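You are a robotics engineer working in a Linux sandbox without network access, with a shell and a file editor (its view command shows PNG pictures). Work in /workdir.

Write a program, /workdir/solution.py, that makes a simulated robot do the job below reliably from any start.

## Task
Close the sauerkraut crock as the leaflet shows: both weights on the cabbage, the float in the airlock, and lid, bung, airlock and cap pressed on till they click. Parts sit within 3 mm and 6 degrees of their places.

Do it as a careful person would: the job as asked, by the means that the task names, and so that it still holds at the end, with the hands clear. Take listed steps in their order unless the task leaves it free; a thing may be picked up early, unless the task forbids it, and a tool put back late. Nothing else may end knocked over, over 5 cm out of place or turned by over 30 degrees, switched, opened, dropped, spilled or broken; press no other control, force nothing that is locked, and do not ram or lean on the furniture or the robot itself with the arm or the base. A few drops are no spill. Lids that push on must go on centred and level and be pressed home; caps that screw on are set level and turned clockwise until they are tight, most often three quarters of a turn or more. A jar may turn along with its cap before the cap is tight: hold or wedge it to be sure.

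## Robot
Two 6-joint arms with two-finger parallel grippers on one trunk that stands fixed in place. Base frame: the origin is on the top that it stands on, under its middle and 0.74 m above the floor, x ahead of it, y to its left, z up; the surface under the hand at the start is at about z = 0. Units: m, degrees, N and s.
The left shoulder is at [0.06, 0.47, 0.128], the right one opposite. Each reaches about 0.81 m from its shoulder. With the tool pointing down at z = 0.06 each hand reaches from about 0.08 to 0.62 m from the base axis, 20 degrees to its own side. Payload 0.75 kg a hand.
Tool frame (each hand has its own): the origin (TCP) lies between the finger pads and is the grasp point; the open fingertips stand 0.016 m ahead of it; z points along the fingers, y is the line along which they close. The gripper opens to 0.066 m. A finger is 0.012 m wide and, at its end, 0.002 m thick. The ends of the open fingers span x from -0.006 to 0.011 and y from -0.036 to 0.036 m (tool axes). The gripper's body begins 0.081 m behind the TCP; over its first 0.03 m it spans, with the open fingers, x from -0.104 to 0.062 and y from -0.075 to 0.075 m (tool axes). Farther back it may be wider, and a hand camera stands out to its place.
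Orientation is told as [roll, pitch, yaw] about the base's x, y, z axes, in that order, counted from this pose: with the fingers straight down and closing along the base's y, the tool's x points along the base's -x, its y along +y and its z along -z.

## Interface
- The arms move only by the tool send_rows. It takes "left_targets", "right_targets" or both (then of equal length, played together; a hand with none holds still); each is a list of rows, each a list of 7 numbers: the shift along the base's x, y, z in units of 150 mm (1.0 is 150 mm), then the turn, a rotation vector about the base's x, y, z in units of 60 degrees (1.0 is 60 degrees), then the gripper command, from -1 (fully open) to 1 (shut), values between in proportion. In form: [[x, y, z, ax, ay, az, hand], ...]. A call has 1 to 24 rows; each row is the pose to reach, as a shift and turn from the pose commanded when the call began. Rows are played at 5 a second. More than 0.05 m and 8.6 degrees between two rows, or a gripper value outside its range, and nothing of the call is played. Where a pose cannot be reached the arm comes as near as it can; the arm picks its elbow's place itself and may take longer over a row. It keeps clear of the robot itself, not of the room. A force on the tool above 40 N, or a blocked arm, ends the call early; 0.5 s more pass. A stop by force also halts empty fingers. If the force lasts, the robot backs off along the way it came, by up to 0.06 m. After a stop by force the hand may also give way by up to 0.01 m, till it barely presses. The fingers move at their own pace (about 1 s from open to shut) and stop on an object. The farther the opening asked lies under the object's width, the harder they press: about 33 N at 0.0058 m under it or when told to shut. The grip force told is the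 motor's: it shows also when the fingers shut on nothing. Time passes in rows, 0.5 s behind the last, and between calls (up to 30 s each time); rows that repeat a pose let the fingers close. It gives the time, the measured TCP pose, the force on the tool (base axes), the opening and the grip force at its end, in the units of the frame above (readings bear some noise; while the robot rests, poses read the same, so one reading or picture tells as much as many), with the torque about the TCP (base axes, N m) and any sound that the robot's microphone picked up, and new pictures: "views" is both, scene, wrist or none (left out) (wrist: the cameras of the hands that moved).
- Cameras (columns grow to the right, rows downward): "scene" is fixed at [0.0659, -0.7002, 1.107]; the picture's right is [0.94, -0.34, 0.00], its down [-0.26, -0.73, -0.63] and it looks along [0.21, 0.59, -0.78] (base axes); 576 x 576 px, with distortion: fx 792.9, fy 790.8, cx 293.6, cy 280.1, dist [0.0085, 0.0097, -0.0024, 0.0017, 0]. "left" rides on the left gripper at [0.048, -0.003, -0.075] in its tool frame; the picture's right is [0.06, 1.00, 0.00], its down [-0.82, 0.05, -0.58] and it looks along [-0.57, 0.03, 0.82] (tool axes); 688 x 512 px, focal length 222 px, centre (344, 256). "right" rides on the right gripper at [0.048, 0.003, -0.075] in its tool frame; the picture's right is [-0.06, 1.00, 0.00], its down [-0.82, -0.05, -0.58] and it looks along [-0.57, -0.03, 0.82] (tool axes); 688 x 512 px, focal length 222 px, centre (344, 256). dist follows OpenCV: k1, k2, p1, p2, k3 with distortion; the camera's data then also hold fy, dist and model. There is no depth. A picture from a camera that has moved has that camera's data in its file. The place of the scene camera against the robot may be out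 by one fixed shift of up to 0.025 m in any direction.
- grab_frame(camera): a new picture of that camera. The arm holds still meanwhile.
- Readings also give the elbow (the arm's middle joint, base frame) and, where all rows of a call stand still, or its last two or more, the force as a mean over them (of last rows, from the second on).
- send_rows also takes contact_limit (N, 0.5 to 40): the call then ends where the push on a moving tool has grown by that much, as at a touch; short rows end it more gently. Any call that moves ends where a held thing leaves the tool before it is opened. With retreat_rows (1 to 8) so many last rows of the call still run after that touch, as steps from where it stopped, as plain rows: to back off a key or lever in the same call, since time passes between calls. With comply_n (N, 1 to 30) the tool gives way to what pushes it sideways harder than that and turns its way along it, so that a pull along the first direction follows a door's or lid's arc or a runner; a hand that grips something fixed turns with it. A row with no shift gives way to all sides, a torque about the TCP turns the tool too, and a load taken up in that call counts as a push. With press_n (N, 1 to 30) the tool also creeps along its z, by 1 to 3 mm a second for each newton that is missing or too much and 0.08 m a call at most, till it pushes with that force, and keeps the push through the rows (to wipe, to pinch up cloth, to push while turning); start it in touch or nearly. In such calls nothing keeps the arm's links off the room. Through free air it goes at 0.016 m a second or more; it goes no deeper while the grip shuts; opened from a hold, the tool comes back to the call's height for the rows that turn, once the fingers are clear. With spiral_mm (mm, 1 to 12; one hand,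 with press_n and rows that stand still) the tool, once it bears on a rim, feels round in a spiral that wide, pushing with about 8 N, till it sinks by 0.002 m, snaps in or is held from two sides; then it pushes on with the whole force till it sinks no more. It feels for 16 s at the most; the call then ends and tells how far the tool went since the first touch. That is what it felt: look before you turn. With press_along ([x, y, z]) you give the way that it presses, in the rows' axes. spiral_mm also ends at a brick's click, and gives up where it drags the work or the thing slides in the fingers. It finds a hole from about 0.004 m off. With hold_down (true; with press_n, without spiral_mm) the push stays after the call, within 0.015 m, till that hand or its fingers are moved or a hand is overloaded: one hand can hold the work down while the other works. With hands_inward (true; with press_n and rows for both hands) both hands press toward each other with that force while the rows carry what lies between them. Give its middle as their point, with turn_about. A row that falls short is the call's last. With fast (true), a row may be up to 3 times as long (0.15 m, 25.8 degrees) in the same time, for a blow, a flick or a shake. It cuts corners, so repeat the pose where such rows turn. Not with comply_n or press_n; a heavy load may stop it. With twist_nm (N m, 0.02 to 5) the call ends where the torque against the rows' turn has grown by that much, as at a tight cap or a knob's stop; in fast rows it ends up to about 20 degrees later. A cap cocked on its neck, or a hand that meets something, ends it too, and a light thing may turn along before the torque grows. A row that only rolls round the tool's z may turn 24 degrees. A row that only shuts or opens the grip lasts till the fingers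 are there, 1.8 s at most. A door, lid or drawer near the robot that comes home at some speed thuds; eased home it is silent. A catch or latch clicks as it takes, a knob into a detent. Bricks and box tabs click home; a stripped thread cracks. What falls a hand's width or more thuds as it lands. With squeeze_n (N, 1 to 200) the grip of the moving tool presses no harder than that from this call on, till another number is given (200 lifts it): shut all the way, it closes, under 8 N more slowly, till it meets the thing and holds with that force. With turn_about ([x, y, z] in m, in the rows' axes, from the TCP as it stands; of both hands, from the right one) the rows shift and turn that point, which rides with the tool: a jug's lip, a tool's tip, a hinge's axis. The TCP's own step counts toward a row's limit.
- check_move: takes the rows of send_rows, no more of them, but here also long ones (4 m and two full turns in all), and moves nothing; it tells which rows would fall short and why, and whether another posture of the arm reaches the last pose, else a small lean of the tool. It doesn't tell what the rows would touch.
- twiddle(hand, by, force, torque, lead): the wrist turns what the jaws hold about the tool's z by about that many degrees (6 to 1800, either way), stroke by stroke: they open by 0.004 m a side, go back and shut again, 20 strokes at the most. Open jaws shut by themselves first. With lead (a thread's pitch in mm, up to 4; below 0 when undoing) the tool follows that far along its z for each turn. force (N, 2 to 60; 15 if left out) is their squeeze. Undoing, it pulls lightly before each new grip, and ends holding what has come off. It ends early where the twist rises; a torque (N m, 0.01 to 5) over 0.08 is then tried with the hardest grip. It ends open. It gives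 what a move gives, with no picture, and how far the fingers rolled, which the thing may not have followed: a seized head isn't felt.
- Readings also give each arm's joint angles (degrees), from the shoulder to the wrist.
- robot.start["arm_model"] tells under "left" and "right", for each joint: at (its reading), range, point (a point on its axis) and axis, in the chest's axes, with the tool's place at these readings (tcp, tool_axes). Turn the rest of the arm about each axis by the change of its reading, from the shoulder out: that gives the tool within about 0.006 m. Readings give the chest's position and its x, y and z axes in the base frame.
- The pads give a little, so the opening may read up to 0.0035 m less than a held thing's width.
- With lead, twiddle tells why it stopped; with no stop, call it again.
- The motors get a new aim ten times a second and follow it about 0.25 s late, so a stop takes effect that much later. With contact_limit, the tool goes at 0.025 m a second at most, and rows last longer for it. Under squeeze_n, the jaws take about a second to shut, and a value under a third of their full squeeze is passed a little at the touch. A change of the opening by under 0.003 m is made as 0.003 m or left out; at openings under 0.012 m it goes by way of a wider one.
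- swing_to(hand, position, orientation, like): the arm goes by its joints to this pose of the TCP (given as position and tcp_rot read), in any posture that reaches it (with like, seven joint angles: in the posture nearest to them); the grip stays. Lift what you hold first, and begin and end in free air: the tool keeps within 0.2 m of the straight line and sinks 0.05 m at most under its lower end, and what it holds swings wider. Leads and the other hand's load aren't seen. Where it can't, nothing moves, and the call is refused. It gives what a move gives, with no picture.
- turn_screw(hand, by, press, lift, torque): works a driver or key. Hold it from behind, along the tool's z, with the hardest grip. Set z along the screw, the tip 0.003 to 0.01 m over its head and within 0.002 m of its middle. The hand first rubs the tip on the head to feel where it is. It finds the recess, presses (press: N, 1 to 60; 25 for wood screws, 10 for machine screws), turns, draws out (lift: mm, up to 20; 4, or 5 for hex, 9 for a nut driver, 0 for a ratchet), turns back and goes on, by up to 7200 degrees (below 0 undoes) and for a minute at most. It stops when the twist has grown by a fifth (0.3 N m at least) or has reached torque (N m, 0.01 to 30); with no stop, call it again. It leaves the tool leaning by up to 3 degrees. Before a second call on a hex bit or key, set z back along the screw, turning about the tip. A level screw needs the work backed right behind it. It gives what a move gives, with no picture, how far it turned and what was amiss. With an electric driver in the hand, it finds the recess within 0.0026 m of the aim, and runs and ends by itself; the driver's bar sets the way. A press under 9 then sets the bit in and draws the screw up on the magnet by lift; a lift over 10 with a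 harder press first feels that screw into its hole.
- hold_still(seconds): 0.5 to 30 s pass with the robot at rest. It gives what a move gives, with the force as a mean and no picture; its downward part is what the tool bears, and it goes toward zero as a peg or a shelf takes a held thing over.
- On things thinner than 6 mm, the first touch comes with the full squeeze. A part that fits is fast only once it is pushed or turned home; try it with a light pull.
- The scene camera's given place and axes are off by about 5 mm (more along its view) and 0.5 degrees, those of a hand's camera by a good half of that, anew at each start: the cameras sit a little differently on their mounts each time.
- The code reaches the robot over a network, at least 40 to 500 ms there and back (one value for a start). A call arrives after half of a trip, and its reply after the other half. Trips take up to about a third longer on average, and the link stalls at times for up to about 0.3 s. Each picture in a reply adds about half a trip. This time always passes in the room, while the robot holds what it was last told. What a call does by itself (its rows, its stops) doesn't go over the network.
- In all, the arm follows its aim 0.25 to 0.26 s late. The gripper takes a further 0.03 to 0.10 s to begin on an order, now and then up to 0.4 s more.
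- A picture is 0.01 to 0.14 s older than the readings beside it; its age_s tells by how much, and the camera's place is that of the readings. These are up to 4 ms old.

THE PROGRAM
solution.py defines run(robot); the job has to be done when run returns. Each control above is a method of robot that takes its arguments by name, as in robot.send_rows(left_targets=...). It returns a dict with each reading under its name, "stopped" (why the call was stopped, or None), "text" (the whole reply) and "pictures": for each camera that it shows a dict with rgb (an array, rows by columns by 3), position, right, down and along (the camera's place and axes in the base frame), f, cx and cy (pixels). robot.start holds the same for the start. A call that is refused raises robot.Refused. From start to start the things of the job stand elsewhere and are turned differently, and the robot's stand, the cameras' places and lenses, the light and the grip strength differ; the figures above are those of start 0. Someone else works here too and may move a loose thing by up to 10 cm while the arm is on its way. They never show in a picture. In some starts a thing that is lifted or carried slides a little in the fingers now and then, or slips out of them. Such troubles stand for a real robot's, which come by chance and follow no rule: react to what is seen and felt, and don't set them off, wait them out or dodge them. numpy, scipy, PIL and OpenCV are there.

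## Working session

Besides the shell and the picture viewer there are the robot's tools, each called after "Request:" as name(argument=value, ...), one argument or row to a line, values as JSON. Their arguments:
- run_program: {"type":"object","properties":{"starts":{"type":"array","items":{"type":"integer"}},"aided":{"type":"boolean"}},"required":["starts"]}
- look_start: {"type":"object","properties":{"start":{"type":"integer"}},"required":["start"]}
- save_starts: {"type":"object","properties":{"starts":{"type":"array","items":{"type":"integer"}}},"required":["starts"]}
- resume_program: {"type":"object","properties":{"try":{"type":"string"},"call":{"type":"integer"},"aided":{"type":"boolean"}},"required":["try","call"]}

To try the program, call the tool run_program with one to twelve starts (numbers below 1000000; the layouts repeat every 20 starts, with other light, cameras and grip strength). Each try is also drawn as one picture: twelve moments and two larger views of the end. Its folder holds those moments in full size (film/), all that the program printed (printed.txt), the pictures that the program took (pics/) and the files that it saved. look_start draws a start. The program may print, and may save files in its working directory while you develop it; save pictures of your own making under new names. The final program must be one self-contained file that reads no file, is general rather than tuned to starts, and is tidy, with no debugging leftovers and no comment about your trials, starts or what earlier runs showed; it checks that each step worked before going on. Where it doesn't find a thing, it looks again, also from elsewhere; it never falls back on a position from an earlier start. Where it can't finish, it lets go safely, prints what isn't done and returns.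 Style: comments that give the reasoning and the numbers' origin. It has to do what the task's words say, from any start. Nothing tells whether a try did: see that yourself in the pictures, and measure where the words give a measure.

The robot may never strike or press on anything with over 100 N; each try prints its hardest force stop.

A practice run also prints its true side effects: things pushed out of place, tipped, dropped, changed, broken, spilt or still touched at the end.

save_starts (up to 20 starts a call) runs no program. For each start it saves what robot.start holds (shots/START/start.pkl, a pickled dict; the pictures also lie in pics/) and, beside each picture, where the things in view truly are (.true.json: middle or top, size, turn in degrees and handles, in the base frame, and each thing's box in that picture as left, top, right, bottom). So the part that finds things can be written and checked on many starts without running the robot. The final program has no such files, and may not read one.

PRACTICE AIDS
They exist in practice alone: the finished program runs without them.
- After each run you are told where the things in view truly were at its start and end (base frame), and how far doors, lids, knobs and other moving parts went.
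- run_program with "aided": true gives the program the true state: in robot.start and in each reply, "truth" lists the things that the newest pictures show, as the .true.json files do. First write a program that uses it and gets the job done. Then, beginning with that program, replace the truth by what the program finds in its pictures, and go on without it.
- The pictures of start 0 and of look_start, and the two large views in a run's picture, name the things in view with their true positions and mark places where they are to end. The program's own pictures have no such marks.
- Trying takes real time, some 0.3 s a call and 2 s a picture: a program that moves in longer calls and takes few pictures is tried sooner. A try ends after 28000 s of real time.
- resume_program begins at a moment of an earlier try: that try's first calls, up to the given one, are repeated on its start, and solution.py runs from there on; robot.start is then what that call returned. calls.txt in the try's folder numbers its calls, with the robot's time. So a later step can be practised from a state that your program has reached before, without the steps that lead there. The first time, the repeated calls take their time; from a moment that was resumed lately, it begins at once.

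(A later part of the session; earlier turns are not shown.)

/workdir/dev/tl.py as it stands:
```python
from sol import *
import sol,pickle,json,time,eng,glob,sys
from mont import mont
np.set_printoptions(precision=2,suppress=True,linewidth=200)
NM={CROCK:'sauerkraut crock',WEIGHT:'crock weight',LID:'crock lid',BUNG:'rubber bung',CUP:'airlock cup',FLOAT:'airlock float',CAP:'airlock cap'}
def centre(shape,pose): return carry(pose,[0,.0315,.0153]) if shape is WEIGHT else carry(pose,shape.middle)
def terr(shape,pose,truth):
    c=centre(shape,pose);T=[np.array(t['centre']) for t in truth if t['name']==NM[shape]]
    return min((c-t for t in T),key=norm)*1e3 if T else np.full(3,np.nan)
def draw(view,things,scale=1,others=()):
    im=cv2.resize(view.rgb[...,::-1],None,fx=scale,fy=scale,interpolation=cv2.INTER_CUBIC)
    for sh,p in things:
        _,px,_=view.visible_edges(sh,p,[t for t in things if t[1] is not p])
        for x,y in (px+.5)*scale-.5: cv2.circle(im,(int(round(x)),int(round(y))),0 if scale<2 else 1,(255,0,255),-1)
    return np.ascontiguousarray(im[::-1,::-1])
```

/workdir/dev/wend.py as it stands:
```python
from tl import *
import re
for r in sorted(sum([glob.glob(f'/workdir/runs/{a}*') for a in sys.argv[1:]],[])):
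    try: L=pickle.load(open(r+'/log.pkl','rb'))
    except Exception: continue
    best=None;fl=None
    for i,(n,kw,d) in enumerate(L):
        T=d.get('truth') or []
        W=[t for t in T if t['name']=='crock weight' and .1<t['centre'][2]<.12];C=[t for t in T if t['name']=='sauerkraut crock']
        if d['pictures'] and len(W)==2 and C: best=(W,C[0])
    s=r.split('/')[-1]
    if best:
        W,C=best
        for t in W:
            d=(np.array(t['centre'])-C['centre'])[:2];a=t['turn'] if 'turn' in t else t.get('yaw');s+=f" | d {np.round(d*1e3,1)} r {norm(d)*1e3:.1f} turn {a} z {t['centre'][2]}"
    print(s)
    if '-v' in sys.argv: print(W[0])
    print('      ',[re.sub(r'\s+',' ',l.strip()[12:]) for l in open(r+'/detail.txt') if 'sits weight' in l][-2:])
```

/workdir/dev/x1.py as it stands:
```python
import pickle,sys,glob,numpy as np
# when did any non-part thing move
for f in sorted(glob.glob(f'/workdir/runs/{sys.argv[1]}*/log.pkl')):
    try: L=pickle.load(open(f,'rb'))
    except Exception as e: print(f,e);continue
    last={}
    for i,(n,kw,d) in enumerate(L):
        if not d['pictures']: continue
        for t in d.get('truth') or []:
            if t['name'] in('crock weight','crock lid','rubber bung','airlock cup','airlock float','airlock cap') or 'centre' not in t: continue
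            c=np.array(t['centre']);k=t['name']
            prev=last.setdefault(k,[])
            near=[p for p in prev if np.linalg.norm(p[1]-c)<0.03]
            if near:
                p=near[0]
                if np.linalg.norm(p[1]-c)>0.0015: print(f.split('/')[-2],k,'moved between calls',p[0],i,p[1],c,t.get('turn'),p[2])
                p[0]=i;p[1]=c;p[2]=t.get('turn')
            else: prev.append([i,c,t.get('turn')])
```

Request:
run_program(
  starts=[460,473,477,461,468,470,463,474,466,472,479,465],
  aided=true,
)

```text
start 460: the program ran to its end; ended at 652 s after 329 calls; force stops 0; side effects: none; picture: runs/036_start460/film.png
truly, at the start (base frame, m): sauerkraut crock middle [0.341, 0.085, 0.068], turned 61.0 degrees; crock weight middle [0.341, 0.34, 0.016], turned 21.0 degrees; crock weight middle [0.481, 0.449, 0.016], turned -11.0 degrees; airlock float middle [0.205, 0.469, 0.018], turned -35.0 degrees; crock lid middle [0.29, -0.219, 0.018], turned 116.0 degrees; rubber bung middle [0.361, 0.486, 0.013], turned -116.0 degrees; airlock cup middle [0.5, 0.171, 0.019], turned 73.0 degrees; airlock cap middle [0.568, -0.052, 0.008], turned -35.0 degrees; mason jar middle [0.7, -0.24, 0.063], turned -99.0 degrees
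truly, at the end (base frame, m): sauerkraut crock middle [0.341, 0.085, 0.068], turned 61.0 degrees; airlock float middle [0.341, 0.084, 0.207], turned 125.0 degrees; crock lid middle [0.341, 0.085, 0.145], turned -33.0 degrees; rubber bung middle [0.341, 0.085, 0.162], turned 178.0 degrees; airlock cup middle [0.341, 0.085, 0.192], turned 122.0 degrees; airlock cap middle [0.341, 0.085, 0.226], turned 15.0 degrees; canning jar middle [0.7, -0.47, 0.083], turned -77.0 degrees
Setback: the weight isn't where it was
The crock is closed.
END MB 205 cpu 42 t 651.4 calls 330

start 473: the program ran to its end; ended at 566 s after 316 calls; force stops 0; side effects: none; picture: runs/036_start473/film.png
truly, at the start (base frame, m): sauerkraut crock middle [0.22, -0.06, 0.068], turned -90.0 degrees; crock weight middle [0.081, 0.132, 0.016], turned -70.0 degrees; crock weight middle [0.258, 0.114, 0.016], turned -30.0 degrees; airlock float middle [0.065, 0.306, 0.018], turned -50.0 degrees; crock lid middle [0.298, -0.463, 0.018], turned -44.0 degrees; rubber bung middle [0.211, 0.254, 0.013], turned 100.0 degrees; airlock cup middle [0.095, -0.118, 0.019], turned 83.0 degrees; airlock cap middle [0.372, -0.035, 0.008], turned -136.0 degrees; mason jar middle [0.55, -0.39, 0.063], turned -99.0 degrees; leaflet middle [0.531, 0.193, 0.133], turned -88.0 degrees; mason jar middle [0.562, -0.5, 0.063], turned -88.0 degrees; canning jar middle [0.55, -0.62, 0.083], turned -77.0 degrees
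truly, at the end (base frame, m): sauerkraut crock middle [0.22, -0.06, 0.068], turned -90.0 degrees; airlock float middle [0.221, -0.058, 0.207], turned 104.0 degrees; crock lid middle [0.22, -0.06, 0.145], turned 26.0 degrees; rubber bung middle [0.22, -0.06, 0.162], turned -80.0 degrees; airlock cup middle [0.22, -0.06, 0.192], turned -125.0 degrees; airlock cap middle [0.22, -0.06, 0.226], turned -96.0 degrees; mason jar middle [0.55, -0.39, 0.063], turned -99.0 degrees; mason jar middle [0.562, -0.5, 0.063], turned -88.0 degrees; canning jar middle [0.55, -0.62, 0.083], turned -77.0 degrees; leaflet middle [0.531, 0.193, 0.133], turned -88.0 degrees
The crock is closed.
END MB 201 cpu 39 t 565.9 calls 317

start 477: the program ran to its end; ended at 622 s after 333 calls; force stops 0; side effects: none; picture: runs/036_start477/film.png
truly, at the start (base frame, m): sauerkraut crock middle [0.478, -0.013, 0.068], turned -19.0 degrees; crock weight middle [0.178, 0.296, 0.016], turned -121.0 degrees; crock weight middle [0.225, 0.461, 0.016], turned 108.0 degrees; airlock float middle [0.277, 0.185, 0.018], turned 140.0 degrees; crock lid middle [0.206, -0.224, 0.018], turned -100.0 degrees; rubber bung middle [0.325, 0.363, 0.013], turned 177.0 degrees; airlock cup middle [0.245, -0.034, 0.019], turned 130.0 degrees; airlock cap middle [0.456, -0.19, 0.008], turned -120.0 degrees; leaflet middle [0.528, 0.406, 0.133], turned -85.0 degrees
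truly, at the end (base frame, m): sauerkraut crock middle [0.478, -0.013, 0.068], turned -19.0 degrees; crock lid middle [0.478, -0.013, 0.145], turned 91.0 degrees; rubber bung middle [0.478, -0.013, 0.162], turned 6.0 degrees; airlock cup middle [0.478, -0.013, 0.192], turned -135.0 degrees; airlock cap middle [0.478, -0.013, 0.226], turned 161.0 degrees; leaflet middle [0.528, 0.406, 0.133], turned -85.0 degrees; canning jar middle [0.6, -0.52, 0.083], turned -77.0 degrees; mason jar middle [0.612, -0.4, 0.063], turned -88.0 degrees; mason jar middle [0.6, -0.29, 0.063], turned -99.0 degrees
Setback: the weight isn't where it was
The crock is closed.
END MB 205 cpu 41 t 621.8 calls 334

start 461: the program ran to its end; ended at 592 s after 342 calls; force stops 0; side effects: none; picture: runs/036_start461/film.png
truly, at the start (base frame, m): sauerkraut crock middle [0.27, -0.017, 0.068], turned -96.0 degrees; crock weight middle [0.158, 0.263, 0.016], turned -49.0 degrees; crock weight middle [0.381, 0.202, 0.016], turned -50.0 degrees; airlock float middle [0.467, 0.056, 0.018], turned 6.0 degrees; crock lid middle [0.255, -0.289, 0.018], turned 30.0 degrees; rubber bung middle [0.213, 0.371, 0.013], turned -44.0 degrees; airlock cup middle [0.452, -0.017, 0.019], turned -152.0 degrees; airlock cap middle [0.56, 0.063, 0.008], turned 166.0 degrees
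truly, at the end (base frame, m): sauerkraut crock middle [0.27, -0.017, 0.068], turned -96.0 degrees; crock lid middle [0.27, -0.017, 0.145], turned 47.0 degrees; rubber bung middle [0.27, -0.017, 0.162], turned 156.0 degrees; airlock cup middle [0.27, -0.017, 0.192], turned -110.0 degrees; airlock cap middle [0.27, -0.017, 0.226], turned 137.0 degrees; leaflet middle [0.667, 0.36, 0.133], turned -88.0 degrees; canning jar middle [0.7, -0.52, 0.083], turned -77.0 degrees
aside airlock
The crock is closed.
END MB 198 cpu 49 t 592.4 calls 343

start 468: the program ran to its end; ended at 672 s after 371 calls; force stops 0; side effects: none; picture: runs/036_start468/film.png
truly, at the start (base frame, m): sauerkraut crock middle [0.384, 0.288, 0.068], turned 9.0 degrees; crock weight middle [0.404, 0.476, 0.016], turned -137.0 degrees; crock weight middle [0.422, 0.037, 0.016], turned 179.0 degrees; airlock float middle [0.186, 0.329, 0.018], turned 172.0 degrees; crock lid middle [0.271, -0.227, 0.018], turned 114.0 degrees; rubber bung middle [0.31, 0.11, 0.013], turned 156.0 degrees; airlock cup middle [0.649, -0.094, 0.019], turned -128.0 degrees; airlock cap middle [0.482, -0.25, 0.008], turned -82.0 degrees; leaflet middle [0.661, 0.323, 0.133], turned -92.0 degrees
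truly, at the end (base frame, m): sauerkraut crock middle [0.383, 0.288, 0.068], turned 9.0 degrees; crock lid middle [0.383, 0.288, 0.145], turned 54.0 degrees; rubber bung middle [0.383, 0.288, 0.162], turned -175.0 degrees; airlock cup middle [0.383, 0.288, 0.192], turned 172.0 degrees; airlock cap middle [0.383, 0.288, 0.226], turned 47.0 degrees; leaflet middle [0.661, 0.323, 0.133], turned -92.0 degrees; canning jar middle [0.7, -0.52, 0.083], turned -77.0 degrees
aside airlock
aside cap
The crock is closed.
END MB 201 cpu 55 t 672.3 calls 372

start 470: the program ran to its end; ended at 560 s after 325 calls; force stops 0; side effects: none; picture: runs/036_start470/film.png
truly, at the start (base frame, m): sauerkraut crock middle [0.266, 0.075, 0.068], turned 145.0 degrees; crock weight middle [0.175, 0.305, 0.016], turned -144.0 degrees; crock weight middle [0.398, 0.267, 0.016], turned 142.0 degrees; airlock float middle [0.459, 0.384, 0.018], turned -153.0 degrees; crock lid middle [0.223, -0.205, 0.018], turned -164.0 degrees; rubber bung middle [0.395, 0.412, 0.013], turned 153.0 degrees; airlock cup middle [0.504, 0.038, 0.019], turned 60.0 degrees; airlock cap middle [0.474, -0.21, 0.008], turned 110.0 degrees
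truly, at the end (base frame, m): sauerkraut crock middle [0.266, 0.075, 0.068], turned 145.0 degrees; airlock float middle [0.265, 0.075, 0.207], turned 164.0 degrees; crock lid middle [0.266, 0.075, 0.145], turned -155.0 degrees; rubber bung middle [0.266, 0.075, 0.162], turned 94.0 degrees; airlock cup middle [0.266, 0.075, 0.192], turned -118.0 degrees; airlock cap middle [0.266, 0.075, 0.226], turned 150.0 degrees; leaflet middle [0.615, 0.376, 0.133], turned -91.0 degrees; canning jar middle [0.65, -0.52, 0.083], turned -77.0 degrees; mason jar middle [0.662, -0.4, 0.063], turned -88.0 degrees; mason jar middle [0.65, -0.29, 0.063], turned -99.0 degrees
The crock is closed.
END MB 198 cpu 41 t 560.2 calls 326

start 463: the program ran to its end; ended at 616 s after 356 calls; force stops 0; side effects: none; picture: runs/036_start463/film.png
truly, at the start (base frame, m): sauerkraut crock middle [0.178, 0.088, 0.068], turned 77.0 degrees; crock weight middle [0.26, 0.29, 0.016], turned -89.0 degrees; crock weight middle [0.357, 0.145, 0.016], turned 175.0 degrees; airlock float middle [0.403, 0.334, 0.018], turned 122.0 degrees; crock lid middle [0.243, -0.232, 0.018], turned 137.0 degrees; rubber bung middle [0.34, 0.221, 0.013], turned 10.0 degrees; airlock cup middle [0.608, 0.037, 0.019], turned 151.0 degrees; airlock cap middle [0.508, -0.253, 0.008], turned -171.0 degrees; leaflet middle [0.633, 0.354, 0.133], turned -85.0 degrees
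truly, at the end (base frame, m): sauerkraut crock middle [0.178, 0.088, 0.068], turned 77.0 degrees; airlock float middle [0.177, 0.087, 0.207], turned 83.0 degrees; crock lid middle [0.178, 0.088, 0.145], turned 148.0 degrees; rubber bung middle [0.178, 0.088, 0.162], turned -4.0 degrees; airlock cup middle [0.178, 0.088, 0.192], turned -180.0 degrees; airlock cap middle [0.178, 0.088, 0.226], turned -117.0 degrees; leaflet middle [0.633, 0.354, 0.133], turned -85.0 degrees; canning jar middle [0.65, -0.47, 0.083], turned -77.0 degrees; mason jar middle [0.662, -0.35, 0.063], turned -88.0 degrees
Setback: the weight isn't where it was
aside airlock
The crock is closed.
END MB 211 cpu 57 t 616.5 calls 357

start 474: the program ran to its end; ended at 979 s after 478 calls; force stops 0; side effects: none; picture: runs/036_start474/film.png
truly, at the start (base frame, m): sauerkraut crock middle [0.182, -0.097, 0.068], turned -19.0 degrees; crock weight middle [0.366, -0.053, 0.016], turned 20.0 degrees; crock weight middle [0.396, 0.081, 0.016], turned -100.0 degrees; airlock float middle [0.092, 0.229, 0.018], turned 139.0 degrees; crock lid middle [0.293, -0.337, 0.018], turned 53.0 degrees; rubber bung middle [0.243, 0.126, 0.013], turned 48.0 degrees; airlock cup middle [0.517, -0.256, 0.019], turned -90.0 degrees; airlock cap middle [0.513, -0.126, 0.008], turned -64.0 degrees
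truly, at the end (base frame, m): sauerkraut crock middle [0.182, -0.097, 0.068], turned -19.0 degrees; crock weight middle [0.153, -0.086, 0.114], turned 68.0 degrees; crock weight middle [0.211, -0.108, 0.114], turned -111.0 degrees; airlock float middle [0.182, -0.098, 0.207], turned 117.0 degrees; crock lid middle [0.182, -0.097, 0.145], turned 103.0 degrees; rubber bung middle [0.182, -0.097, 0.162], turned 38.0 degrees; airlock cup middle [0.182, -0.097, 0.192], turned -107.0 degrees; airlock cap middle [0.182, -0.097, 0.226], turned -94.0 degrees; mason jar middle [0.6, -0.39, 0.063], turned -99.0 degrees; mason jar middle [0.612, -0.5, 0.063], turned -88.0 degrees; canning jar middle [0.6, -0.62, 0.083], turned -77.0 degrees; leaflet middle [0.57, 0.141, 0.133], turned -89.0 degrees
Setback: the weight isn't where it was
Setback: the crock isn't where it was
Setback: the crock isn't where it was
aside weight
Setback: the crock isn't where it was
Setback: the crock isn't where it was
aside weight
aside weight
Setback: the right arm was stopped: stopped in row 9 (right hand): the held thing left the tool; the commanded
The crock is closed.
END MB 273 cpu 77 t 978.5 calls 479

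start 466: the program ran to its end; ended at 632 s after 347 calls; force stops 0; side effects: none; picture: runs/036_start466/film.png
truly, at the start (base frame, m): sauerkraut crock middle [0.197, -0.115, 0.068], turned 8.0 degrees; crock weight middle [0.262, 0.123, 0.016], turned -159.0 degrees; crock weight middle [0.396, 0.298, 0.016], turned 32.0 degrees; airlock float middle [0.216, 0.296, 0.018], turned -71.0 degrees; crock lid middle [0.504, -0.1, 0.018], turned -88.0 degrees; rubber bung middle [0.41, 0.147, 0.013], turned 26.0 degrees; airlock cup middle [0.351, -0.008, 0.019], turned 129.0 degrees; airlock cap middle [0.262, -0.404, 0.008], turned 9.0 degrees; leaflet middle [0.591, 0.225, 0.133], turned -93.0 degrees; mason jar middle [0.6, -0.39, 0.063], turned -99.0 degrees
truly, at the end (base frame, m): sauerkraut crock middle [0.197, -0.115, 0.068], turned 8.0 degrees; airlock float middle [0.197, -0.116, 0.207], turned 129.0 degrees; crock lid middle [0.197, -0.115, 0.145], turned -58.0 degrees; rubber bung middle [0.197, -0.115, 0.162], turned -14.0 degrees; airlock cup middle [0.197, -0.115, 0.192], turned -121.0 degrees; airlock cap middle [0.197, -0.115, 0.226], turned 90.0 degrees; mason jar middle [0.6, -0.39, 0.063], turned -99.0 degrees; mason jar middle [0.612, -0.5, 0.063], turned -88.0 degrees; canning jar middle [0.6, -0.62, 0.083], turned -77.0 degrees; leaflet middle [0.591, 0.225, 0.133], turned -93.0 degrees
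Setback: the lid isn't where it was
The crock is closed.
END MB 212 cpu 46 t 632.0 calls 348

start 472: the program ran to its end; ended at 681 s after 326 calls; force stops 0; side effects: none; picture: runs/036_start472/film.png
truly, at the start (base frame, m): sauerkraut crock middle [0.292, -0.023, 0.068], turned -146.0 degrees; crock weight middle [0.33, 0.489, 0.016], turned 134.0 degrees; crock weight middle [0.334, 0.156, 0.016], turned 1.0 degrees; airlock float middle [0.277, 0.24, 0.018], turned 54.0 degrees; crock lid middle [0.359, -0.287, 0.018], turned -162.0 degrees; rubber bung middle [0.168, 0.226, 0.013], turned -88.0 degrees; airlock cup middle [0.604, -0.077, 0.019], turned 32.0 degrees; airlock cap middle [0.54, -0.238, 0.008], turned -66.0 degrees; leaflet middle [0.602, 0.244, 0.133], turned -100.0 degrees; mason jar middle [0.65, -0.29, 0.063], turned -99.0 degrees
truly, at the end (base frame, m): sauerkraut crock middle [0.292, -0.023, 0.068], turned -146.0 degrees; airlock float middle [0.293, -0.022, 0.207], turned -98.0 degrees; crock lid middle [0.292, -0.023, 0.145], turned -131.0 degrees; rubber bung middle [0.292, -0.023, 0.162], turned -87.0 degrees; airlock cup middle [0.292, -0.023, 0.192], turned -107.0 degrees; airlock cap middle [0.292, -0.023, 0.226], turned -31.0 degrees; canning jar middle [0.65, -0.52, 0.083], turned -77.0 degrees; leaflet middle [0.602, 0.244, 0.133], turned -100.0 degrees; mason jar middle [0.662, -0.4, 0.063], turned -88.0 degrees; mason jar middle [0.65, -0.29, 0.063], turned -99.0 degrees
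The crock is closed.
END MB 198 cpu 40 t 680.7 calls 327

start 479: the program ran to its end; ended at 609 s after 346 calls; force stops 0; side effects: none; picture: runs/036_start479/film.png
truly, at the start (base frame, m): sauerkraut crock middle [0.359, -0.086, 0.068], turned 178.0 degrees; crock weight middle [0.307, 0.186, 0.016], turned 15.0 degrees; crock weight middle [0.318, 0.377, 0.016], turned 97.0 degrees; airlock float middle [0.475, 0.044, 0.018], turned 157.0 degrees; crock lid middle [0.332, -0.366, 0.018], turned 175.0 degrees; rubber bung middle [0.512, 0.288, 0.013], turned 81.0 degrees; airlock cup middle [0.613, -0.219, 0.019], turned 136.0 degrees; airlock cap middle [0.546, -0.35, 0.008], turned -137.0 degrees; leaflet middle [0.684, 0.18, 0.133], turned -91.0 degrees
truly, at the end (base frame, m): sauerkraut crock middle [0.359, -0.086, 0.068], turned 178.0 degrees; airlock float middle [0.359, -0.087, 0.207], turned -161.0 degrees; crock lid middle [0.359, -0.086, 0.145], turned -155.0 degrees; rubber bung middle [0.359, -0.086, 0.162], turned 131.0 degrees; airlock cup middle [0.359, -0.086, 0.192], turned -109.0 degrees; airlock cap middle [0.359, -0.086, 0.226], turned -108.0 degrees
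aside airlock
The crock is closed.
END MB 202 cpu 50 t 608.6 calls 347

start 465: the program ran to its end; ended at 576 s after 321 calls; force stops 0; side effects: none; picture: runs/036_start465/film.png
truly, at the start (base frame, m): sauerkraut crock middle [0.214, -0.028, 0.068], turned 102.0 degrees; crock weight middle [0.163, 0.198, 0.016], turned -136.0 degrees; crock weight middle [0.303, 0.23, 0.016], turned 121.0 degrees; airlock float middle [0.412, 0.247, 0.018], turned 37.0 degrees; crock lid middle [0.1, -0.273, 0.018], turned -104.0 degrees; rubber bung middle [0.266, 0.367, 0.013], turned -29.0 degrees; airlock cup middle [0.353, 0.095, 0.019], turned 88.0 degrees; airlock cap middle [0.365, -0.251, 0.008], turned 169.0 degrees; leaflet middle [0.585, 0.292, 0.133], turned -84.0 degrees; mason jar middle [0.6, -0.29, 0.063], turned -99.0 degrees; mason jar middle [0.612, -0.4, 0.063], turned -88.0 degrees
truly, at the end (base frame, m): sauerkraut crock middle [0.214, -0.028, 0.068], turned 102.0 degrees; airlock float middle [0.214, -0.028, 0.207], turned 10.0 degrees; crock lid middle [0.214, -0.028, 0.145], turned -4.0 degrees; rubber bung middle [0.214, -0.028, 0.162], turned -79.0 degrees; airlock cup middle [0.214, -0.028, 0.192], turned 106.0 degrees; airlock cap middle [0.214, -0.028, 0.226], turned -152.0 degrees; canning jar middle [0.6, -0.52, 0.083], turned -77.0 degrees; leaflet middle [0.585, 0.292, 0.133], turned -84.0 degrees; mason jar middle [0.612, -0.4, 0.063], turned -88.0 degrees; mason jar middle [0.6, -0.29, 0.063], turned -99.0 degrees
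The crock is closed.
END MB 197 cpu 42 t 576.2 calls 322
```

```bash
cd /workdir/dev && python w10.py 036 2>&1 | tail -30; python wend.py 036 2>&1 | tail -30; python x1.py 036 2>&1 | tail; grep -c "meet the robot" ../runs/036*/detail.txt
```

```text
036_start460 Fmax 30 [37] weight sup None
036_start461 Fmax 29 [167] bung sup 0.62
036_start463 Fmax 26 [72] weight sup None
036_start465 Fmax 27 
036_start466 Fmax 25 [114] lid sup None
036_start468 Fmax 26 
036_start470 Fmax 29 
036_start472 Fmax 27 
036_start473 Fmax 25 
036_start474 Fmax 26 [70] weight sup None; take weight: lower#1 2.6; [117] crock sup None; insert weight glide miss [ -5.6  16.7 -14.7]mm [ 0.; [130] crock sup None; insert weight glide miss [ -5.5  14.3 -10.9]mm [-0.; [168] crock sup None; insert weight glide miss [ -6.1  15.5 -13.4]mm [ 0.; [181] crock sup None; insert weight glide miss [ -6.1  15.1 -11.3]mm [-0.
036_start477 Fmax 26 [36] weight sup None; [185] bung sup 0.59; [189] bung sup 0.62
036_start479 Fmax 30 
036_start460 | d [ 4. 30.] r 30.3 turn -10.0 z 0.114 | d [ -5. -32.] r 32.4 turn 170.0 z 0.114
       ['True [-1.5 -0.5 -0.3]mm [ -0.1 -0. -10.1]deg', 'True [-0. -0.6 -0.4]mm [ -0.1 0.1 170.2]deg']
036_start461 | d [19. 25.] r 31.4 turn -40.0 z 0.114 | d [-21. -24.] r 31.9 turn 140.0 z 0.114
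       ['True [-0.9 0.5 -0.3]mm [ -0. 0.1 -40.1]deg', 'True [-0.5 0.5 -0.4]mm [ -0.1 0.1 140. ]deg']
036_start463 | d [31.  0.] r 31.0 turn -90.0 z 0.114 | d [-33.  -1.] r 33.0 turn 90.0 z 0.114
       ['True [-0.5 1. -0.2]mm [ 0. 0.1 -90. ]deg', 'True [-0.7 -0.3 -0.2]mm [ 0. -0.1 90.4]deg']
036_start465 | d [31.  6.] r 31.6 turn -79.0 z 0.114 | d [-31.  -6.] r 31.6 turn 101.0 z 0.114
       ['True [-0.6 -0. -0.3]mm [ -0.1 -0. 100.6]deg', 'True [-0.3 0.6 -0.3]mm [ -0. 0.1 -79.2]deg']
036_start466 | d [-31.  -7.] r 31.8 turn 100.0 z 0.114 | d [32.  5.] r 32.4 turn -80.0 z 0.114
       ['True [ 0.1 -0.8 -0.2]mm [ -0.1 -0. 100.5]deg', 'True [ 1.3 0.2 -0.2]mm [ -0.1 0. -79.6]deg']
036_start468 | d [-10. -30.] r 31.6 turn 159.0 z 0.114 | d [11. 29.] r 31.0 turn -21.0 z 0.114
       ['True [-0.9 -0.7 -0.2]mm [ -0.2 -0.1 159.7]deg', 'True [-0.4 -0.9 -0.4]mm [ -0.1 0. -20.3]deg']
036_start470 | d [29. 11.] r 31.0 turn -69.0 z 0.114 | d [-31. -11.] r 32.9 turn 111.0 z 0.114
       ['True [-0.4 0.3 -0.2]mm [ -0. -0. 110.]deg', 'True [-0.6 1.1 -0.1]mm [ -0.2 -0. -69.9]deg']
036_start472 | d [-29. -14.] r 32.2 turn 120.0 z 0.114 | d [27. 16.] r 31.4 turn -59.0 z 0.114
       ['True [-1.5 1.4 -0.3]mm [ -0.1 -0. 120. ]deg', 'True [-0.8 -0.2 -0.3]mm [ 0. 0.1 -59.6]deg']
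036_start473 | d [-24. -21.] r 31.9 turn 130.0 z 0.114 | d [25. 22.] r 33.3 turn -50.0 z 0.114
       ['True [-0.3 1.3 -0.2]mm [ 0.1 0.1 -50. ]deg', 'True [-1.1 -0.6 -0.3]mm [ -0. -0.1 129.9]deg']
036_start474 | d [-29.  11.] r 31.0 turn 68.0 z 0.114 | d [ 29. -11.] r 31.0 turn -111.0 z 0.114
       ['True [ 0.1 -1. -0.3]mm [-0.1 0.1 69.6]deg', 'True [-0.8 0.3 -0.4]mm [ -0. -0. -110.8]deg']
036_start477 | d [-24. -21.] r 31.9 turn 130.0 z 0.114 | d [24. 20.] r 31.2 turn -51.0 z 0.114
       ['True [-0.3 -0.2 -0.4]mm [ -0.1 -0. -50.3]deg', 'True [ 0. -1.4 -0.3]mm [ -0.1 -0. 130.1]deg']
036_start479 | d [-30. -11.] r 32.0 turn 110.0 z 0.114 | d [31. 10.] r 32.6 turn -71.0 z 0.114
       ['True [-0.1 -1.1 -0.2]mm [ -0.2 0. 109.9]deg', 'True [ 0.9 -0.3 -0.1]mm [ -0.2 -0. -70.4]deg']
036_start474 leaflet moved between calls 444 450 [0.57  0.139 0.133] [0.57  0.141 0.133] None None
../runs/036_start460/detail.txt:0
../runs/036_start461/detail.txt:0
../runs/036_start463/detail.txt:0
../runs/036_start465/detail.txt:0
../runs/036_start466/detail.txt:0
../runs/036_start468/detail.txt:0
../runs/036_start470/detail.txt:0
../runs/036_start472/detail.txt:0
../runs/036_start473/detail.txt:0
../runs/036_start474/detail.txt:0
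../runs/036_start477/detail.txt:0
../runs/036_start479/detail.txt:0
```

```bash
cd /workdir/dev && cat src/70_job.py
```

```text
# ---------------------------------------------------------------------------
# The job.
# ---------------------------------------------------------------------------
# The leaflet's order.  For each part: the height of the mouth that it goes into, and the heights of
# its lower end when the fingers let go and when it is in place.  They follow from the parts' sizes.
# The fingers don't fit into the airlock, so they let the float go with their tips 5 mm over its rim.
# For a part that has to click, push is the gap and the height at which the fingertips can press on it:
# beside the lid's collar, around the bung's hole, just inside the airlock's rim, on top of the cap.
Step = namedtuple("Step", "shape mouth release seat push")
STEPS = [Step(shape, *np.multiply(heights, MM), push and tuple(np.multiply(push, MM))) for shape, heights, push in [
    (WEIGHT, (135, 98, 98), None), (WEIGHT, (135, 98, 98), None), (LID, (135, 127, 127), (66, 147)),
    (BUNG, (163, 149, 149), (22, 175)), (CUP, (175, 153, 153), (18, 222)), (FLOAT, (230, 209, 189), None),
    (CAP, (230, 217, 217), (12, 233))]]
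LID_STEP, LID_TOP, TUBE_TOP = STEPS[2], 147 * MM, 222 * MM
# Where to try, along and across the camera's view, if a part catches on an edge.  The fits have 1 to
# 1.5 mm of play, so this hexagon leaves no gaps.  A picture tells the distance least well, so that comes first.
PROBES = np.array([(0, 0), (2, 0), (-2, 0), (1, 1.7), (-1, -1.7), (-1, 1.7), (1, -1.7)]) * MM
# Poses of the left hand for a look round, as (x, y, z, heading, lean); the right hand's
# are their mirror images.  They cover the table and turn every wrist joint.
SURVEY = [(0.27, 0.21, 0.28, -15, 12), (0.38, 0.2, 0.27, -125, 0), (0.22, 0.1, 0.28, 35, -10),
          (0.36, 0.22, 0.27, 110, 8), (0.34, 0.3, 0.28, -95, 20)]
CLEAR_HEIGHT = 0.28  # with the TCP this high the fingers are over the closed crock
# A plan that costs more than this has the arm at a limit or the hand close to something.
AWKWARD = 10
# How many moves a step may take, and how often the same setback may come.
ATTEMPTS, REPEATS = 24, 5


class Missing(Setback):
    """A part has to be looked for afresh."""

    def __init__(self, part, why="isn't where it was"):
        super().__init__(f"the {part.shape.name} {why}")
        self.part = part


class Job:
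    def __init__(self, robot):
        self.robot = robot
        self.world = World()
        self.arms = [Arm(robot, self.world, side) for side in SIDES]
        self.planner = Planner(self.world, self.arms)
        # Until the crock is seen, its pose only says where a search begins: in the middle of the arms' reach.
        self.crock = Part(CROCK, shift(0.35 * X), FOUND)  # its shape grows by all that has clicked onto it
        self.fitted = []  # the parts of the steps that are done
        self.last_seen = {}  # where to begin looking for a shape that is missing
        self.rounds = Counter()  # how often each arm has looked round
        self.view = None  # the latest
        self.chosen = None  # the pose that the part in hand was taken for
        self.setback = None  # the last one, until the hands are clear of it

    # -- looking ------------------------------------------------------------

    def view_of(self, arm, picture):
        view = View(arm.side, picture, arm.gap)
        arm.q = view.q
        arm.offsets.append(between(arm.reading, view.read_tool))
        if self.world.seat_support[arm.side] < 0.95 and arm.grip == -1 and not arm.load:
            self.world.find_fingers(view)
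        self.world.aim(view)
        other = self.planner.other(arm)
        view.mask_robot(*self.world.balls(other.side, other.q, other.gap))
        view.carried = [(each.load.shape, each.tool @ each.in_hand) for each in self.arms if each.load]
        self.view = view
        return view

    def picture(self, arm):
        return self.view_of(arm, self.robot.grab_frame(camera=arm.side)["pictures"][arm.side])

    def pictures_from(self, arm, poses):
        """A picture from each pose, or from a little above it where something tall is in the way."""
        views = []
        for pose in poses:
            tools = shift(np.outer(np.arange(0.03 if arm.load else 0, 0.1, 0.01), Z)) @ pose
            q = np.clip(self.world.joints(arm.side, tools)[0], Q_LOW, Q_HIGH)
            room = self.planner.clearance(arm, q, arm.gap, self.planner.parked(self.planner.other(arm)))
            free = (room > 5 * MM) & (self.planner.room_for(tools[:, :3, 3]) > HOVER)
            if free.any():
                self.go_to(arm, tools[free.argmax()])
                views.append(self.picture(arm))
        return views

    def look_round(self, arm):
        """Pictures of the whole table, from other places each time; the arm ends parked."""
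        out, rounds = np.sign(SHOULDER[arm.side][1]), self.rounds[arm]
        self.rounds[arm] += 1
        aside = shift(carry(turn(2, 100 * DEG * rounds), 0.04 * X * min(rounds, 1)))
        views = self.pictures_from(arm, [aside @ aimed([x, out * y, z], out * heading * DEG, lean * DEG)
                                         for x, y, z, heading, lean in SURVEY])
        self.park(arm)
        return views + [self.picture(arm)]

    def look_over(self, arm, place):
        """Pictures of a place and its surroundings, with the fingers hiding a different side in each."""
        way = (place - SHOULDER[arm.side])[:2]
        position = np.r_[SHOULDER[arm.side][:2] + way * np.clip(norm(way), 0.3, 0.42) / norm(way), 0.28]
        pose = aimed(position, np.arctan2(way[1], way[0]), np.clip(2 * (norm(way) - 0.4), 0, 0.5))
        return self.pictures_from(arm, pose @ turn(2, np.array([-50, 50]) * DEG))

    def survey(self):
        """Find the parts, calibrate both arms on them and map the rest of the table."""
        world = self.world
        views = [self.view_of(arm, self.robot.start["pictures"][arm.side]) for arm in self.arms]
        for arm in self.arms:
            self.park(arm)
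        for arm in self.arms:
            views += self.look_round(arm)
        for view in views:
            world.learn_tint(view)
        # The big parts come first: with the arms calibrated on them the small ones are told more surely.
        for shape in (CROCK, LID, WEIGHT, WEIGHT, CAP, BUNG, FLOAT, CUP):
            for place in world.discover(views, shape, RESTS[shape][:1])[:1]:
                part = world.add(Part(shape, levelled(shape, place[0][2].pose, RESTS[shape]), FOUND))
                for _, view, result in place if shape in (CROCK, LID) else place[:1]:
                    world.record(view, part, result)
                world.solve()
                if shape is CUP:
                    world.check_stem(views, part)
        # Now that all is known roughly, each sighting is made again from a close guess.
        for view in views:
            world.aim(view)
            for part in world.parts:
                part.sightings = [sighting for sighting in part.sightings if sighting[1] is not view.q]
            world.update(view, world.parts)
        world.map_table(views)
        self.crock = next((part for part in world.parts if part.shape is CROCK), self.crock)

    def search(self, shape, rests, last):
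        """Find a part afresh: around the pose in which it was last seen, then all over the table.

        It may rest in one of the given ways or, after a fall, askew on something else."""
        world, views, near = self.world, [], last[:3, 3]
        arms = sorted(self.arms, key=lambda arm: norm(near - SHOULDER[arm.side]) + bool(arm.load))
        for thorough, arm in itertools.product((False, True), arms):
            views += self.look_round(arm) if thorough else self.look_over(arm, near)
            finds = [(place[0][0] - 0.1 * askew, askew, place[0][2].pose) for askew in (False, True)
                     for place in world.discover(views, shape, rests, askew)[:1]]
            # It may also be just where it was, and have been hidden or badly lit.
            prior = belief(last, shift(near), *NUDGED)
            stayed = [fit(view, shape, last, prior, world.things(view), 4) for view in views]
            finds += [(1 + result.support, False, result.pose) for result in filter(convincing, stayed)]
            merit, askew, pose = max(finds, key=lambda find: find[0], default=(0, False, None))
            # A doubtful match will do only when the whole table has shown nothing better.
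            if merit > (1.5 if thorough and arm is arms[1] else 1.7):
                part = Part(shape, pose, ASKEW) if askew else Part(shape, levelled(shape, pose, rests), FOUND)
                world.add(part)
                if shape is CUP and lies(part.pose):
                    world.check_stem(views, part)
                for view in views:
                    world.aim(view)
                    world.update(view, [part])
                # A look-alike or a picture of the part doesn't stay in place from one view to the next.
                if len(part.sightings) > 1:
                    world.map_table(views)
                    return part
                world.remove(part)
        raise Setback(f"the {shape.name} is nowhere to be seen")

    def find_crock(self):
        """Once the lid is on, the crock is known by that."""
        shape, height = (LID, LID_STEP.seat) if len(self.fitted) > 2 else (CROCK, 0.0)
        found = self.search(shape, [raised(RESTS[shape][0], height)], self.on_axis(height))
        self.world.remove(found)
        self.relocate(self.world.add(self.crock), found.pose)

    def relocate(self, part, pose):
        """Believe a part to be at a new pose.  What lies in the crock goes with it."""
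        if not part.level:
            return self.world.move(part, pose, ASKEW)
        pose = levelled(part.shape, pose, [part.anchor])
        if part is self.crock:
            for inside in set(self.fitted) & set(self.world.parts):
                self.relocate(inside, shift((pose - part.pose)[:3, 3]) @ inside.pose)
        self.world.move(part, pose, NUDGED)

    def refit_load(self, arm, view):
        """See how the part lies in the fingers now: it may have slid down or swung between the pads."""
        if arm.gap < arm.width / 2:
            raise Setback(f"the {arm.load.shape.name} slipped out of the fingers")
        shape, held, pad = arm.load.shape, view.tool @ arm.in_hand, view.tool @ shift(PAD)
        best = fit(view, shape, held, belief(held, pad, 0.3 * MM, 0.15 * DEG), [], 3)
        # Some other pose nearly always fits a little better, so a slide has to be clearly more likely.
        merit = best.support + 0.15 if best else 0
        for sunk, swung in itertools.product((0, 3, 7, 12), (0, -8, 8)) if merit < 1 else []:
            guess = raised(pad @ turn(1, swung * DEG) @ inv(pad) @ held, -sunk * MM)
            prior = belief(guess, pad, np.array([2, 1, 2]) * MM, np.array([1, 3, 2]) * DEG)
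            result, rarity = fit(view, shape, guess, prior, [], 12), 0.003 * sunk + 0.01 * abs(swung)
            if result and result.support - rarity > merit:
                best, merit = result, result.support - rarity
        # The black bung may hardly show against the fingers; then it is taken to lie as it did.
        if best and best.support > 0.4:
            arm.in_hand = inv(view.tool) @ best.pose
            view.carried = [(shape, best.pose)]

    def look(self, arm, *wanted):
        """Take a picture and bring everything in it up to date.  The wanted parts have to show."""
        world, view = self.world, self.picture(arm)
        if arm.load:
            self.refit_load(arm, view)
        for part in wanted:
            here, nearby = world.track(view, part), world.track(view, part, NUDGED if part.level else ASKEW)
            if nearby and nearby.support > (here.support + 0.08 if here else 0):
                self.relocate(part, nearby.pose)
        results = world.update(view, world.parts)
        for part in wanted:
            if not results[part]:
                raise Missing(part)
        return view

    # -- moving -------------------------------------------------------------

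    def travel(self, arm, q):
        try:
            arm.follow(self.planner.route(arm, q), pace=0.8 if arm.load else 1.0, rest=2)
        except Setback:
            self.planner.shunned.append(self.world.tool(arm.side, q))
            raise

    def go_to(self, arm, tool):
        self.park(self.planner.other(arm))
        self.travel(arm, np.clip(self.world.joints(arm.side, tool)[0], Q_LOW, Q_HIGH))

    def away(self, arm):
        return abs(arm.q - self.planner.parked(arm)).max() > 6 * DEG

    def park(self, arm):
        if self.away(arm):
            self.travel(arm, self.planner.parked(arm))

    # -- handling -----------------------------------------------------------

    def take(self, plan):
        arm, part, hold = plan.arm, plan.part, plan.hold
        arm.set_gap(hold.opening)
        self.go_to(arm, raised(part.pose @ plan.grasp, HOVER))
        view = self.look(arm, part)
        if part.shape is CUP and lies(part.pose) and self.world.check_stem([view], part):
            raise Setback("the airlock lies the other way round")
        arm.glide(raised(part.pose @ plan.grasp, 0.6 * HOVER))
        self.look(arm, part)
        if arm.lower(part.pose @ plan.grasp, PAD, step=9 * MM) > 3 * MM:
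            raise Setback(f"the fingers met something beside the {part.shape.name}")
        arm.set_gap(0, hold.squeeze)
        if not 0.65 * hold.width < arm.gap < hold.width + 5 * MM:
            raise Missing(part)
        # The pads draw the part to their middle, but it still stands on its floor.
        view = self.picture(arm)
        drawn = self.world.track(view, part, NUDGED if part.level else ASKEW)
        arm.load, arm.width, arm.in_hand = part, hold.width, inv(view.tool) @ (drawn.pose if drawn else part.pose)
        self.world.remove(part)
        arm.rise(HOVER)

    def best_goal(self, arm, goals, drop=6 * MM):
        """Of these poses for the load, and their turns about its axis, the one that the arm reaches best.

        A part that is held lower down than planned has to be let go higher up, by this drop at the most."""
        goals = (np.asarray(goals)[:, None] @ spins_of(arm.load.shape)).reshape(-1, 4, 4)
        for lift in np.arange(0, drop + MM, 2 * MM):
            costs = self.planner.effort(arm, raised(goals, lift) @ inv(arm.in_hand), arm.gap + RELEASE)
            if np.isfinite(costs.min()):
                return raised(goals[costs.argmin()], lift)
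        return None

    def let_go(self, arm, slack=RELEASE):
        """Open the fingers a little, rise clear of the part, and open them wide."""
        arm.load = None
        arm.set_gap(arm.width + slack)
        if arm.gap < arm.width + slack - 2 * MM:
            # They have opened against something, and would pull it up with them.
            arm.set_gap(arm.gap - CRACK)
        arm.rise(0.045)
        arm.set_gap(OPEN_GAP)

    def leave(self, arm, pose, spread, slack=RELEASE):
        """Let the load go, and see that it has come to rest at about this pose."""
        part = arm.load
        part.restart(pose, spread)
        self.world.add(part)
        self.let_go(arm, slack)
        self.look(arm, part)

    def set_aside(self, arm, places):
        shape, goal = arm.load.shape, self.best_goal(arm, places)
        if goal is None:
            raise Setback(f"there is no place to lay the {shape.name} down")
        self.go_to(arm, raised(goal, 0.03) @ inv(arm.in_hand))
        self.look(arm)
        if arm.lower(goal @ inv(arm.in_hand), carry(arm.in_hand, shape.middle), within=4 * MM, step=9 * MM) > 5 * MM:
            raise Setback(f"the {shape.name} met something on its way down to the table")
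        self.leave(arm, levelled(shape, arm.tool @ arm.in_hand, RESTS[shape]), NUDGED)

    # -- the leaflet's steps --------------------------------------------------

    def on_axis(self, height):
        return shift(carry(self.crock.pose, Z * height))

    def goals_for(self, step):
        """The poses in which to let the part go.  The first weight may be turned any way; the second faces it."""
        if step.shape is not WEIGHT:
            return [self.on_axis(step.release)]
        if self.fitted:
            return [self.on_axis(step.release) @ turn(2, yaw_of(self.fitted[0].pose) + np.pi)]
        return self.on_axis(step.release) @ SPINS

    def loose(self, shape):
        return [part for part in self.world.parts if part.shape is shape and part not in self.fitted]

    def sits(self, part, step, within):
        """Whether a part lies within this distance of its place, and within the task's 6 degrees less a margin."""
        facing = step.shape is WEIGHT and self.fitted and part is not self.fitted[0]
        yaw = yaw_of(self.fitted[0].pose) + np.pi if facing else yaw_of(part.pose)
        miss = between(part.pose @ shift(part.shape.middle),
                       self.on_axis(step.seat) @ turn(2, yaw) @ shift(part.shape.middle))
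        return (length_of(miss) < [within, 5 * DEG]).all()

    def plan_for(self, step):
        goals, parts = self.goals_for(step), self.loose(step.shape)
        # One that lies amiss in the crock is in the way of the other.
        parts = [part for part in parts if part.middle[2] > CABBAGE][:1] or parts
        options = [self.planner.plans(part, HOLDS[step.shape], goals) for part in parts]
        if len(options) == 2:
            # The turn of the first weight has to suit the second too.
            costs = np.minimum([[plan.cost for plan in plans] for plans in options], 2 * AWKWARD)
            totals = 1.01 * costs + np.roll(costs[::-1], len(goals) // 2, axis=1)
            return sum(options, [])[totals.argmin()]
        return min(options[0], key=lambda plan: plan.cost)

    def vantage(self, arm, hover):
        """A pose beside this one from which the crock shows past the lid.  The hand tilts only if it has to."""
        ways, tilts = np.tile(SPINS[::3, :3, 0], (3, 1)), np.repeat([0, -25 * DEG, 25 * DEG], len(SPINS[::3]))
        tools = shift(0.18 * ways + np.outer(abs(np.sin(tilts)), Z) * LID.radius) @ hover @ turn(1, tilts)
        room = self.planner.room_for(carry(tools @ arm.in_hand, np.vstack(LID.pieces))).min(-1)
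        costs = self.planner.effort(arm, tools, arm.gap) + 10 * abs(tilts) + 100 * (room < 0.025)
        view = copy.copy(self.view)
        for index, tool in enumerate(tools):
            view.tool, view.pose = tool, tool @ self.world.seat[arm.side]
            costs[index] += 2000 / (1 + view.in_sight(CROCK, self.crock.pose, [(LID, tool @ arm.in_hand)]))
        return tools[costs.argmin()] if np.isfinite(costs.min()) else hover

    def wrong_end(self, arm):
        """Note that the load's closed end is down, and return the setback that this is."""
        arm.in_hand = end_for_end(arm.in_hand, arm.load.shape.middle)
        arm.load.pose = arm.tool @ arm.in_hand
        return Setback(f"the {arm.load.shape.name} is upside down")

    def insert(self, arm, step, goal):
        """Bring the load over its seat, lower it in and, if it is a push fit, press it home."""
        part, clicks, release = arm.load, arm.clicks, goal[2, 3] - self.crock.pose[2, 3]

        def over(height, aside=(0, 0)):
            """The tool's pose with the load at this height, and this far off the axis along the camera's view."""
            tool = self.on_axis(height) @ turn(2, yaw_of(goal)) @ inv(arm.in_hand)
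            across = tool[:3, 1] * [1, 1, 0]
            return shift(aside[0] * np.cross(across, Z) + aside[1] * across) @ tool

        wanted = [self.crock]
        if step.shape is LID:
            # The lid hides the crock once it is over it, so the last look at the crock is from beside it.
            self.go_to(arm, self.vantage(arm, over(step.mouth + 0.045)))
            self.look(arm, wanted.pop())
        self.go_to(arm, over(step.mouth + 0.04))
        self.look(arm, *wanted)
        # A weight passes the rim a little towards the crock's middle, where it has room to spare.
        inset = shift(-2 * MM * goal[:3, 1] * (step.shape is WEIGHT))
        entered = max(release + 2.5 * MM, step.mouth - 0.012)
        for probe in PROBES:
            arm.lower(inset @ over(step.mouth + 7 * MM, probe), arm.in_hand[:3, 3], step=9 * MM)
            self.look(arm, *wanted)
            foot = arm.in_hand[:3, 3]
            height = entered + arm.lower(inset @ over(entered, probe), foot)
            if height < step.mouth - 3 * MM:
                break
            arm.rise(0.025)
        else:
            if step.shape is CAP:
                raise self.wrong_end(arm)
            raise Setback(f"the {step.shape.name} keeps catching on an edge")
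        # A loose part that has met something is pushed no further.
        if step.push or height < entered + 3 * MM:
            height = release + arm.lower(over(release, probe), foot, within=2 * MM if step.push else MM)
        short = height - release
        if short > 4 * MM and not step.push:
            if step.shape is FLOAT and abs(height - TUBE_TOP) < 5 * MM:
                raise self.wrong_end(arm)  # only the open end goes over the airlock's inner tube
            raise Setback(f"the {step.shape.name} doesn't go all the way in")
        if step.push and arm.clicks == clicks:
            arm.set_gap(0)
            arm.press(PAD, short + 4 * MM)
        if step.push and arm.clicks > clicks:
            self.fasten(part, step)
            self.let_go(arm)
            self.look(arm, self.crock)
        else:
            # The float falls out of a crack; any wider, the fingers could wedge in the airlock's mouth.
            self.leave(arm, self.on_axis(step.seat) @ turn(2, yaw_of(goal)), ASKEW if step.push else NUDGED,
                       CRACK if step.shape is FLOAT else RELEASE)

    def push_home(self, part, step):
        """Press on a part with the fingertips, which can push harder than the pads can hold."""
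        gap, height = step.push
        leans = np.arange(-40, 41, 10) * DEG
        # A leaning finger bears with a corner of its end.
        spots = FINGER_MIDDLE + FINGER_TIP * Z + np.outer(np.sign(leans) * PAD_ASIDE, X)
        tools = self.on_axis(height) @ SPINS[:, None] @ aimed(np.zeros(3), 0, leans) @ shift(-spots)
        costs = np.array([self.planner.effort(arm, tools, gap, [self.crock, part]) for arm in self.arms])
        if not np.isfinite(costs.min()):
            raise Setback(f"neither hand can press on the {step.shape.name}")
        side, spin, lean = np.unravel_index(costs.argmin(), costs.shape)
        arm, grip = self.arms[side], inv(self.crock.pose) @ tools[spin, lean]
        arm.set_gap(OPEN_GAP)
        self.go_to(arm, raised(self.crock.pose @ grip, 0.04))
        self.look(arm, self.crock, part)
        arm.set_gap(gap)
        clicks = arm.clicks
        short = arm.lower(self.crock.pose @ grip, spots[lean])
        if arm.clicks == clicks and short < 0.01:
            arm.press(spots[lean], short + 6 * MM, shove=True)
        if arm.clicks == clicks:
            raise Setback(f"the {step.shape.name} doesn't click")
        self.world.remove(part)
        self.fasten(part, step)
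        arm.rise(0.045)
        arm.set_gap(OPEN_GAP)
        self.look(arm, self.crock)

    def fasten(self, part, step):
        """A part that has clicked is one with the crock from now on, and what it covers can be forgotten."""
        self.world.remove(self.crock)
        for covered in set(self.fitted) & set(self.world.parts):
            self.world.remove(covered)
        self.crock.shape = self.crock.shape.topped(part.shape, step.seat)
        self.crock.restart(levelled(self.crock.shape, self.crock.pose, [np.eye(4)]), NUDGED)
        self.world.add(self.crock)
        self.fitted.append(part)

    def find_all(self, step):
        """Make sure that the crock and the parts for this step are known."""
        if self.crock not in self.world.parts:
            self.find_crock()
        held = sum(bool(arm.load) for arm in self.arms)
        while len(self.loose(step.shape)) + held < STEPS[len(self.fitted):].count(step):
            floor = step.seat if step.shape in (WEIGHT, LID) else LID_TOP
            rests = [raised(rest, height) for height in (0, floor) for rest in RESTS[step.shape]
                     if not (upturned(rest) and step.shape in ALIKE_AT_BOTH_ENDS)]
            rests += [raised(resting(step.shape, UPRIGHT), height) for height in (step.seat, step.mouth)]
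            self.search(step.shape, rests, self.last_seen.get(step.shape, self.on_axis(step.seat)))

    def fetch(self, step):
        """Take a part for this step; or, where that is awkward, first lay it somewhere better."""
        goals, plan = self.goals_for(step), self.plan_for(step)
        relay = self.planner.relay(plan.part, goals) if plan.cost > AWKWARD else plan
        if not np.isfinite(min(plan.cost, relay.cost)):
            # More pictures may show that there is room after all.
            raise Missing(plan.part, "lies where neither hand can take it to its place")
        if relay.cost < plan.cost:
            self.take(relay)
            self.look(relay.arm)
            self.set_aside(relay.arm, [relay.goal])
        else:
            self.take(plan)
            self.chosen = plan.goal

    def attempt(self, step, tries):
        """Get one move further with a step, from whatever state things are in."""
        self.find_all(step)
        arm = next((arm for arm in self.arms if arm.load), None)
        if arm:
            self.look(arm)
            goals = [self.chosen] if step.shape is WEIGHT and not self.fitted else self.goals_for(step)
            goal = self.best_goal(arm, goals, min(6 * MM, step.mouth - step.release - 6 * MM))
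            tries["insert"] += 1
            # After two goes in vain, a fresh grip may do better.
            if goal is None or tries["insert"] > 2:
                return self.set_aside(arm, self.planner.spare_places(arm.load))
            return self.insert(arm, step, goal)
        tries["insert"] = 0
        for part in self.loose(step.shape):
            # A weight is laid again if it is near the task's 3 mm.  The others are centred by what they sit in.
            if self.sits(part, step, 2.6 * MM if step.shape is WEIGHT else 6 * MM):
                if not step.push:
                    return self.fitted.append(part)
                if tries["push"] < 2:
                    tries["push"] += 1
                    return self.push_home(part, step)
            if step.shape is CAP and self.sits(part, step._replace(seat=step.mouth), 5 * MM):
                # Only with its closed end down can the cap rest level on the airlock's rim.
                self.world.move(part, end_for_end(part.pose, CAP.middle), NUDGED)
        tries["push"] = 0
        return self.fetch(step)

    def recover(self, setback):
        """Note what is missing, and get the hands clear of what went wrong."""
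        if isinstance(setback, Missing) and setback.part in self.world.parts:
            self.last_seen[setback.part.shape] = setback.part.pose
            self.world.remove(setback.part)
        for arm in filter(self.away, self.arms):
            self.planner.shunned.append(arm.tool)
            arm.send([arm.aim] * 3)
            if arm.load and arm.gap < arm.width / 2:
                self.last_seen[arm.load.shape], arm.load = arm.tool @ arm.in_hand, None
            if not arm.load and arm.grip == 1:
                arm.set_gap(arm.gap + RELEASE)
            arm.rise(np.clip(CLEAR_HEIGHT - arm.tool[2, 3], 0, 0.04))
            if not arm.load:
                arm.set_gap(OPEN_GAP)

    def persist(self, action, done, limit):
        """Repeat an action, recovering from its setbacks, until it is done or clearly in vain."""
        setbacks = Counter()
        for _ in range(limit):
            if done() or max(setbacks.values(), default=0) > REPEATS:
                break
            try:
                if self.setback:
                    self.recover(self.setback)
                self.setback = None
                action()
            except (Setback, ValueError) as setback:  # the latter from a fit that has run away
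                print(f"Setback: {setback}")
                setbacks[str(setback)] += 1
                self.setback = setback
        return done()

    def withdraw(self):
        """Lay down what is still held, and park both hands."""
        for arm in self.arms:
            if arm.load:
                self.set_aside(arm, self.planner.spare_places(arm.load))
        for arm in self.arms:
            self.park(arm)

    def work(self):
        self.persist(self.survey, lambda: self.world.parts, 3)
        for number, step in enumerate(STEPS):
            tries = Counter()
            if not self.persist(lambda: self.attempt(step, tries), lambda: len(self.fitted) > number, ATTEMPTS):
                break
        clear = self.persist(self.withdraw, lambda: not any(arm.load or self.away(arm) for arm in self.arms), 4)
        undone = [f"the {step.shape.name} isn't in its place" for step in STEPS[len(self.fitted):]]
        if any(arm.popped for arm in self.arms):
            undone.append("a part that had clicked has come off again")
        if not clear:
            undone.append("the hands aren't empty and clear")
        print(f"Not done: {'; '.join(undone)}." if undone else "The crock is closed.")


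def run(robot):
    Job(robot).work()
```

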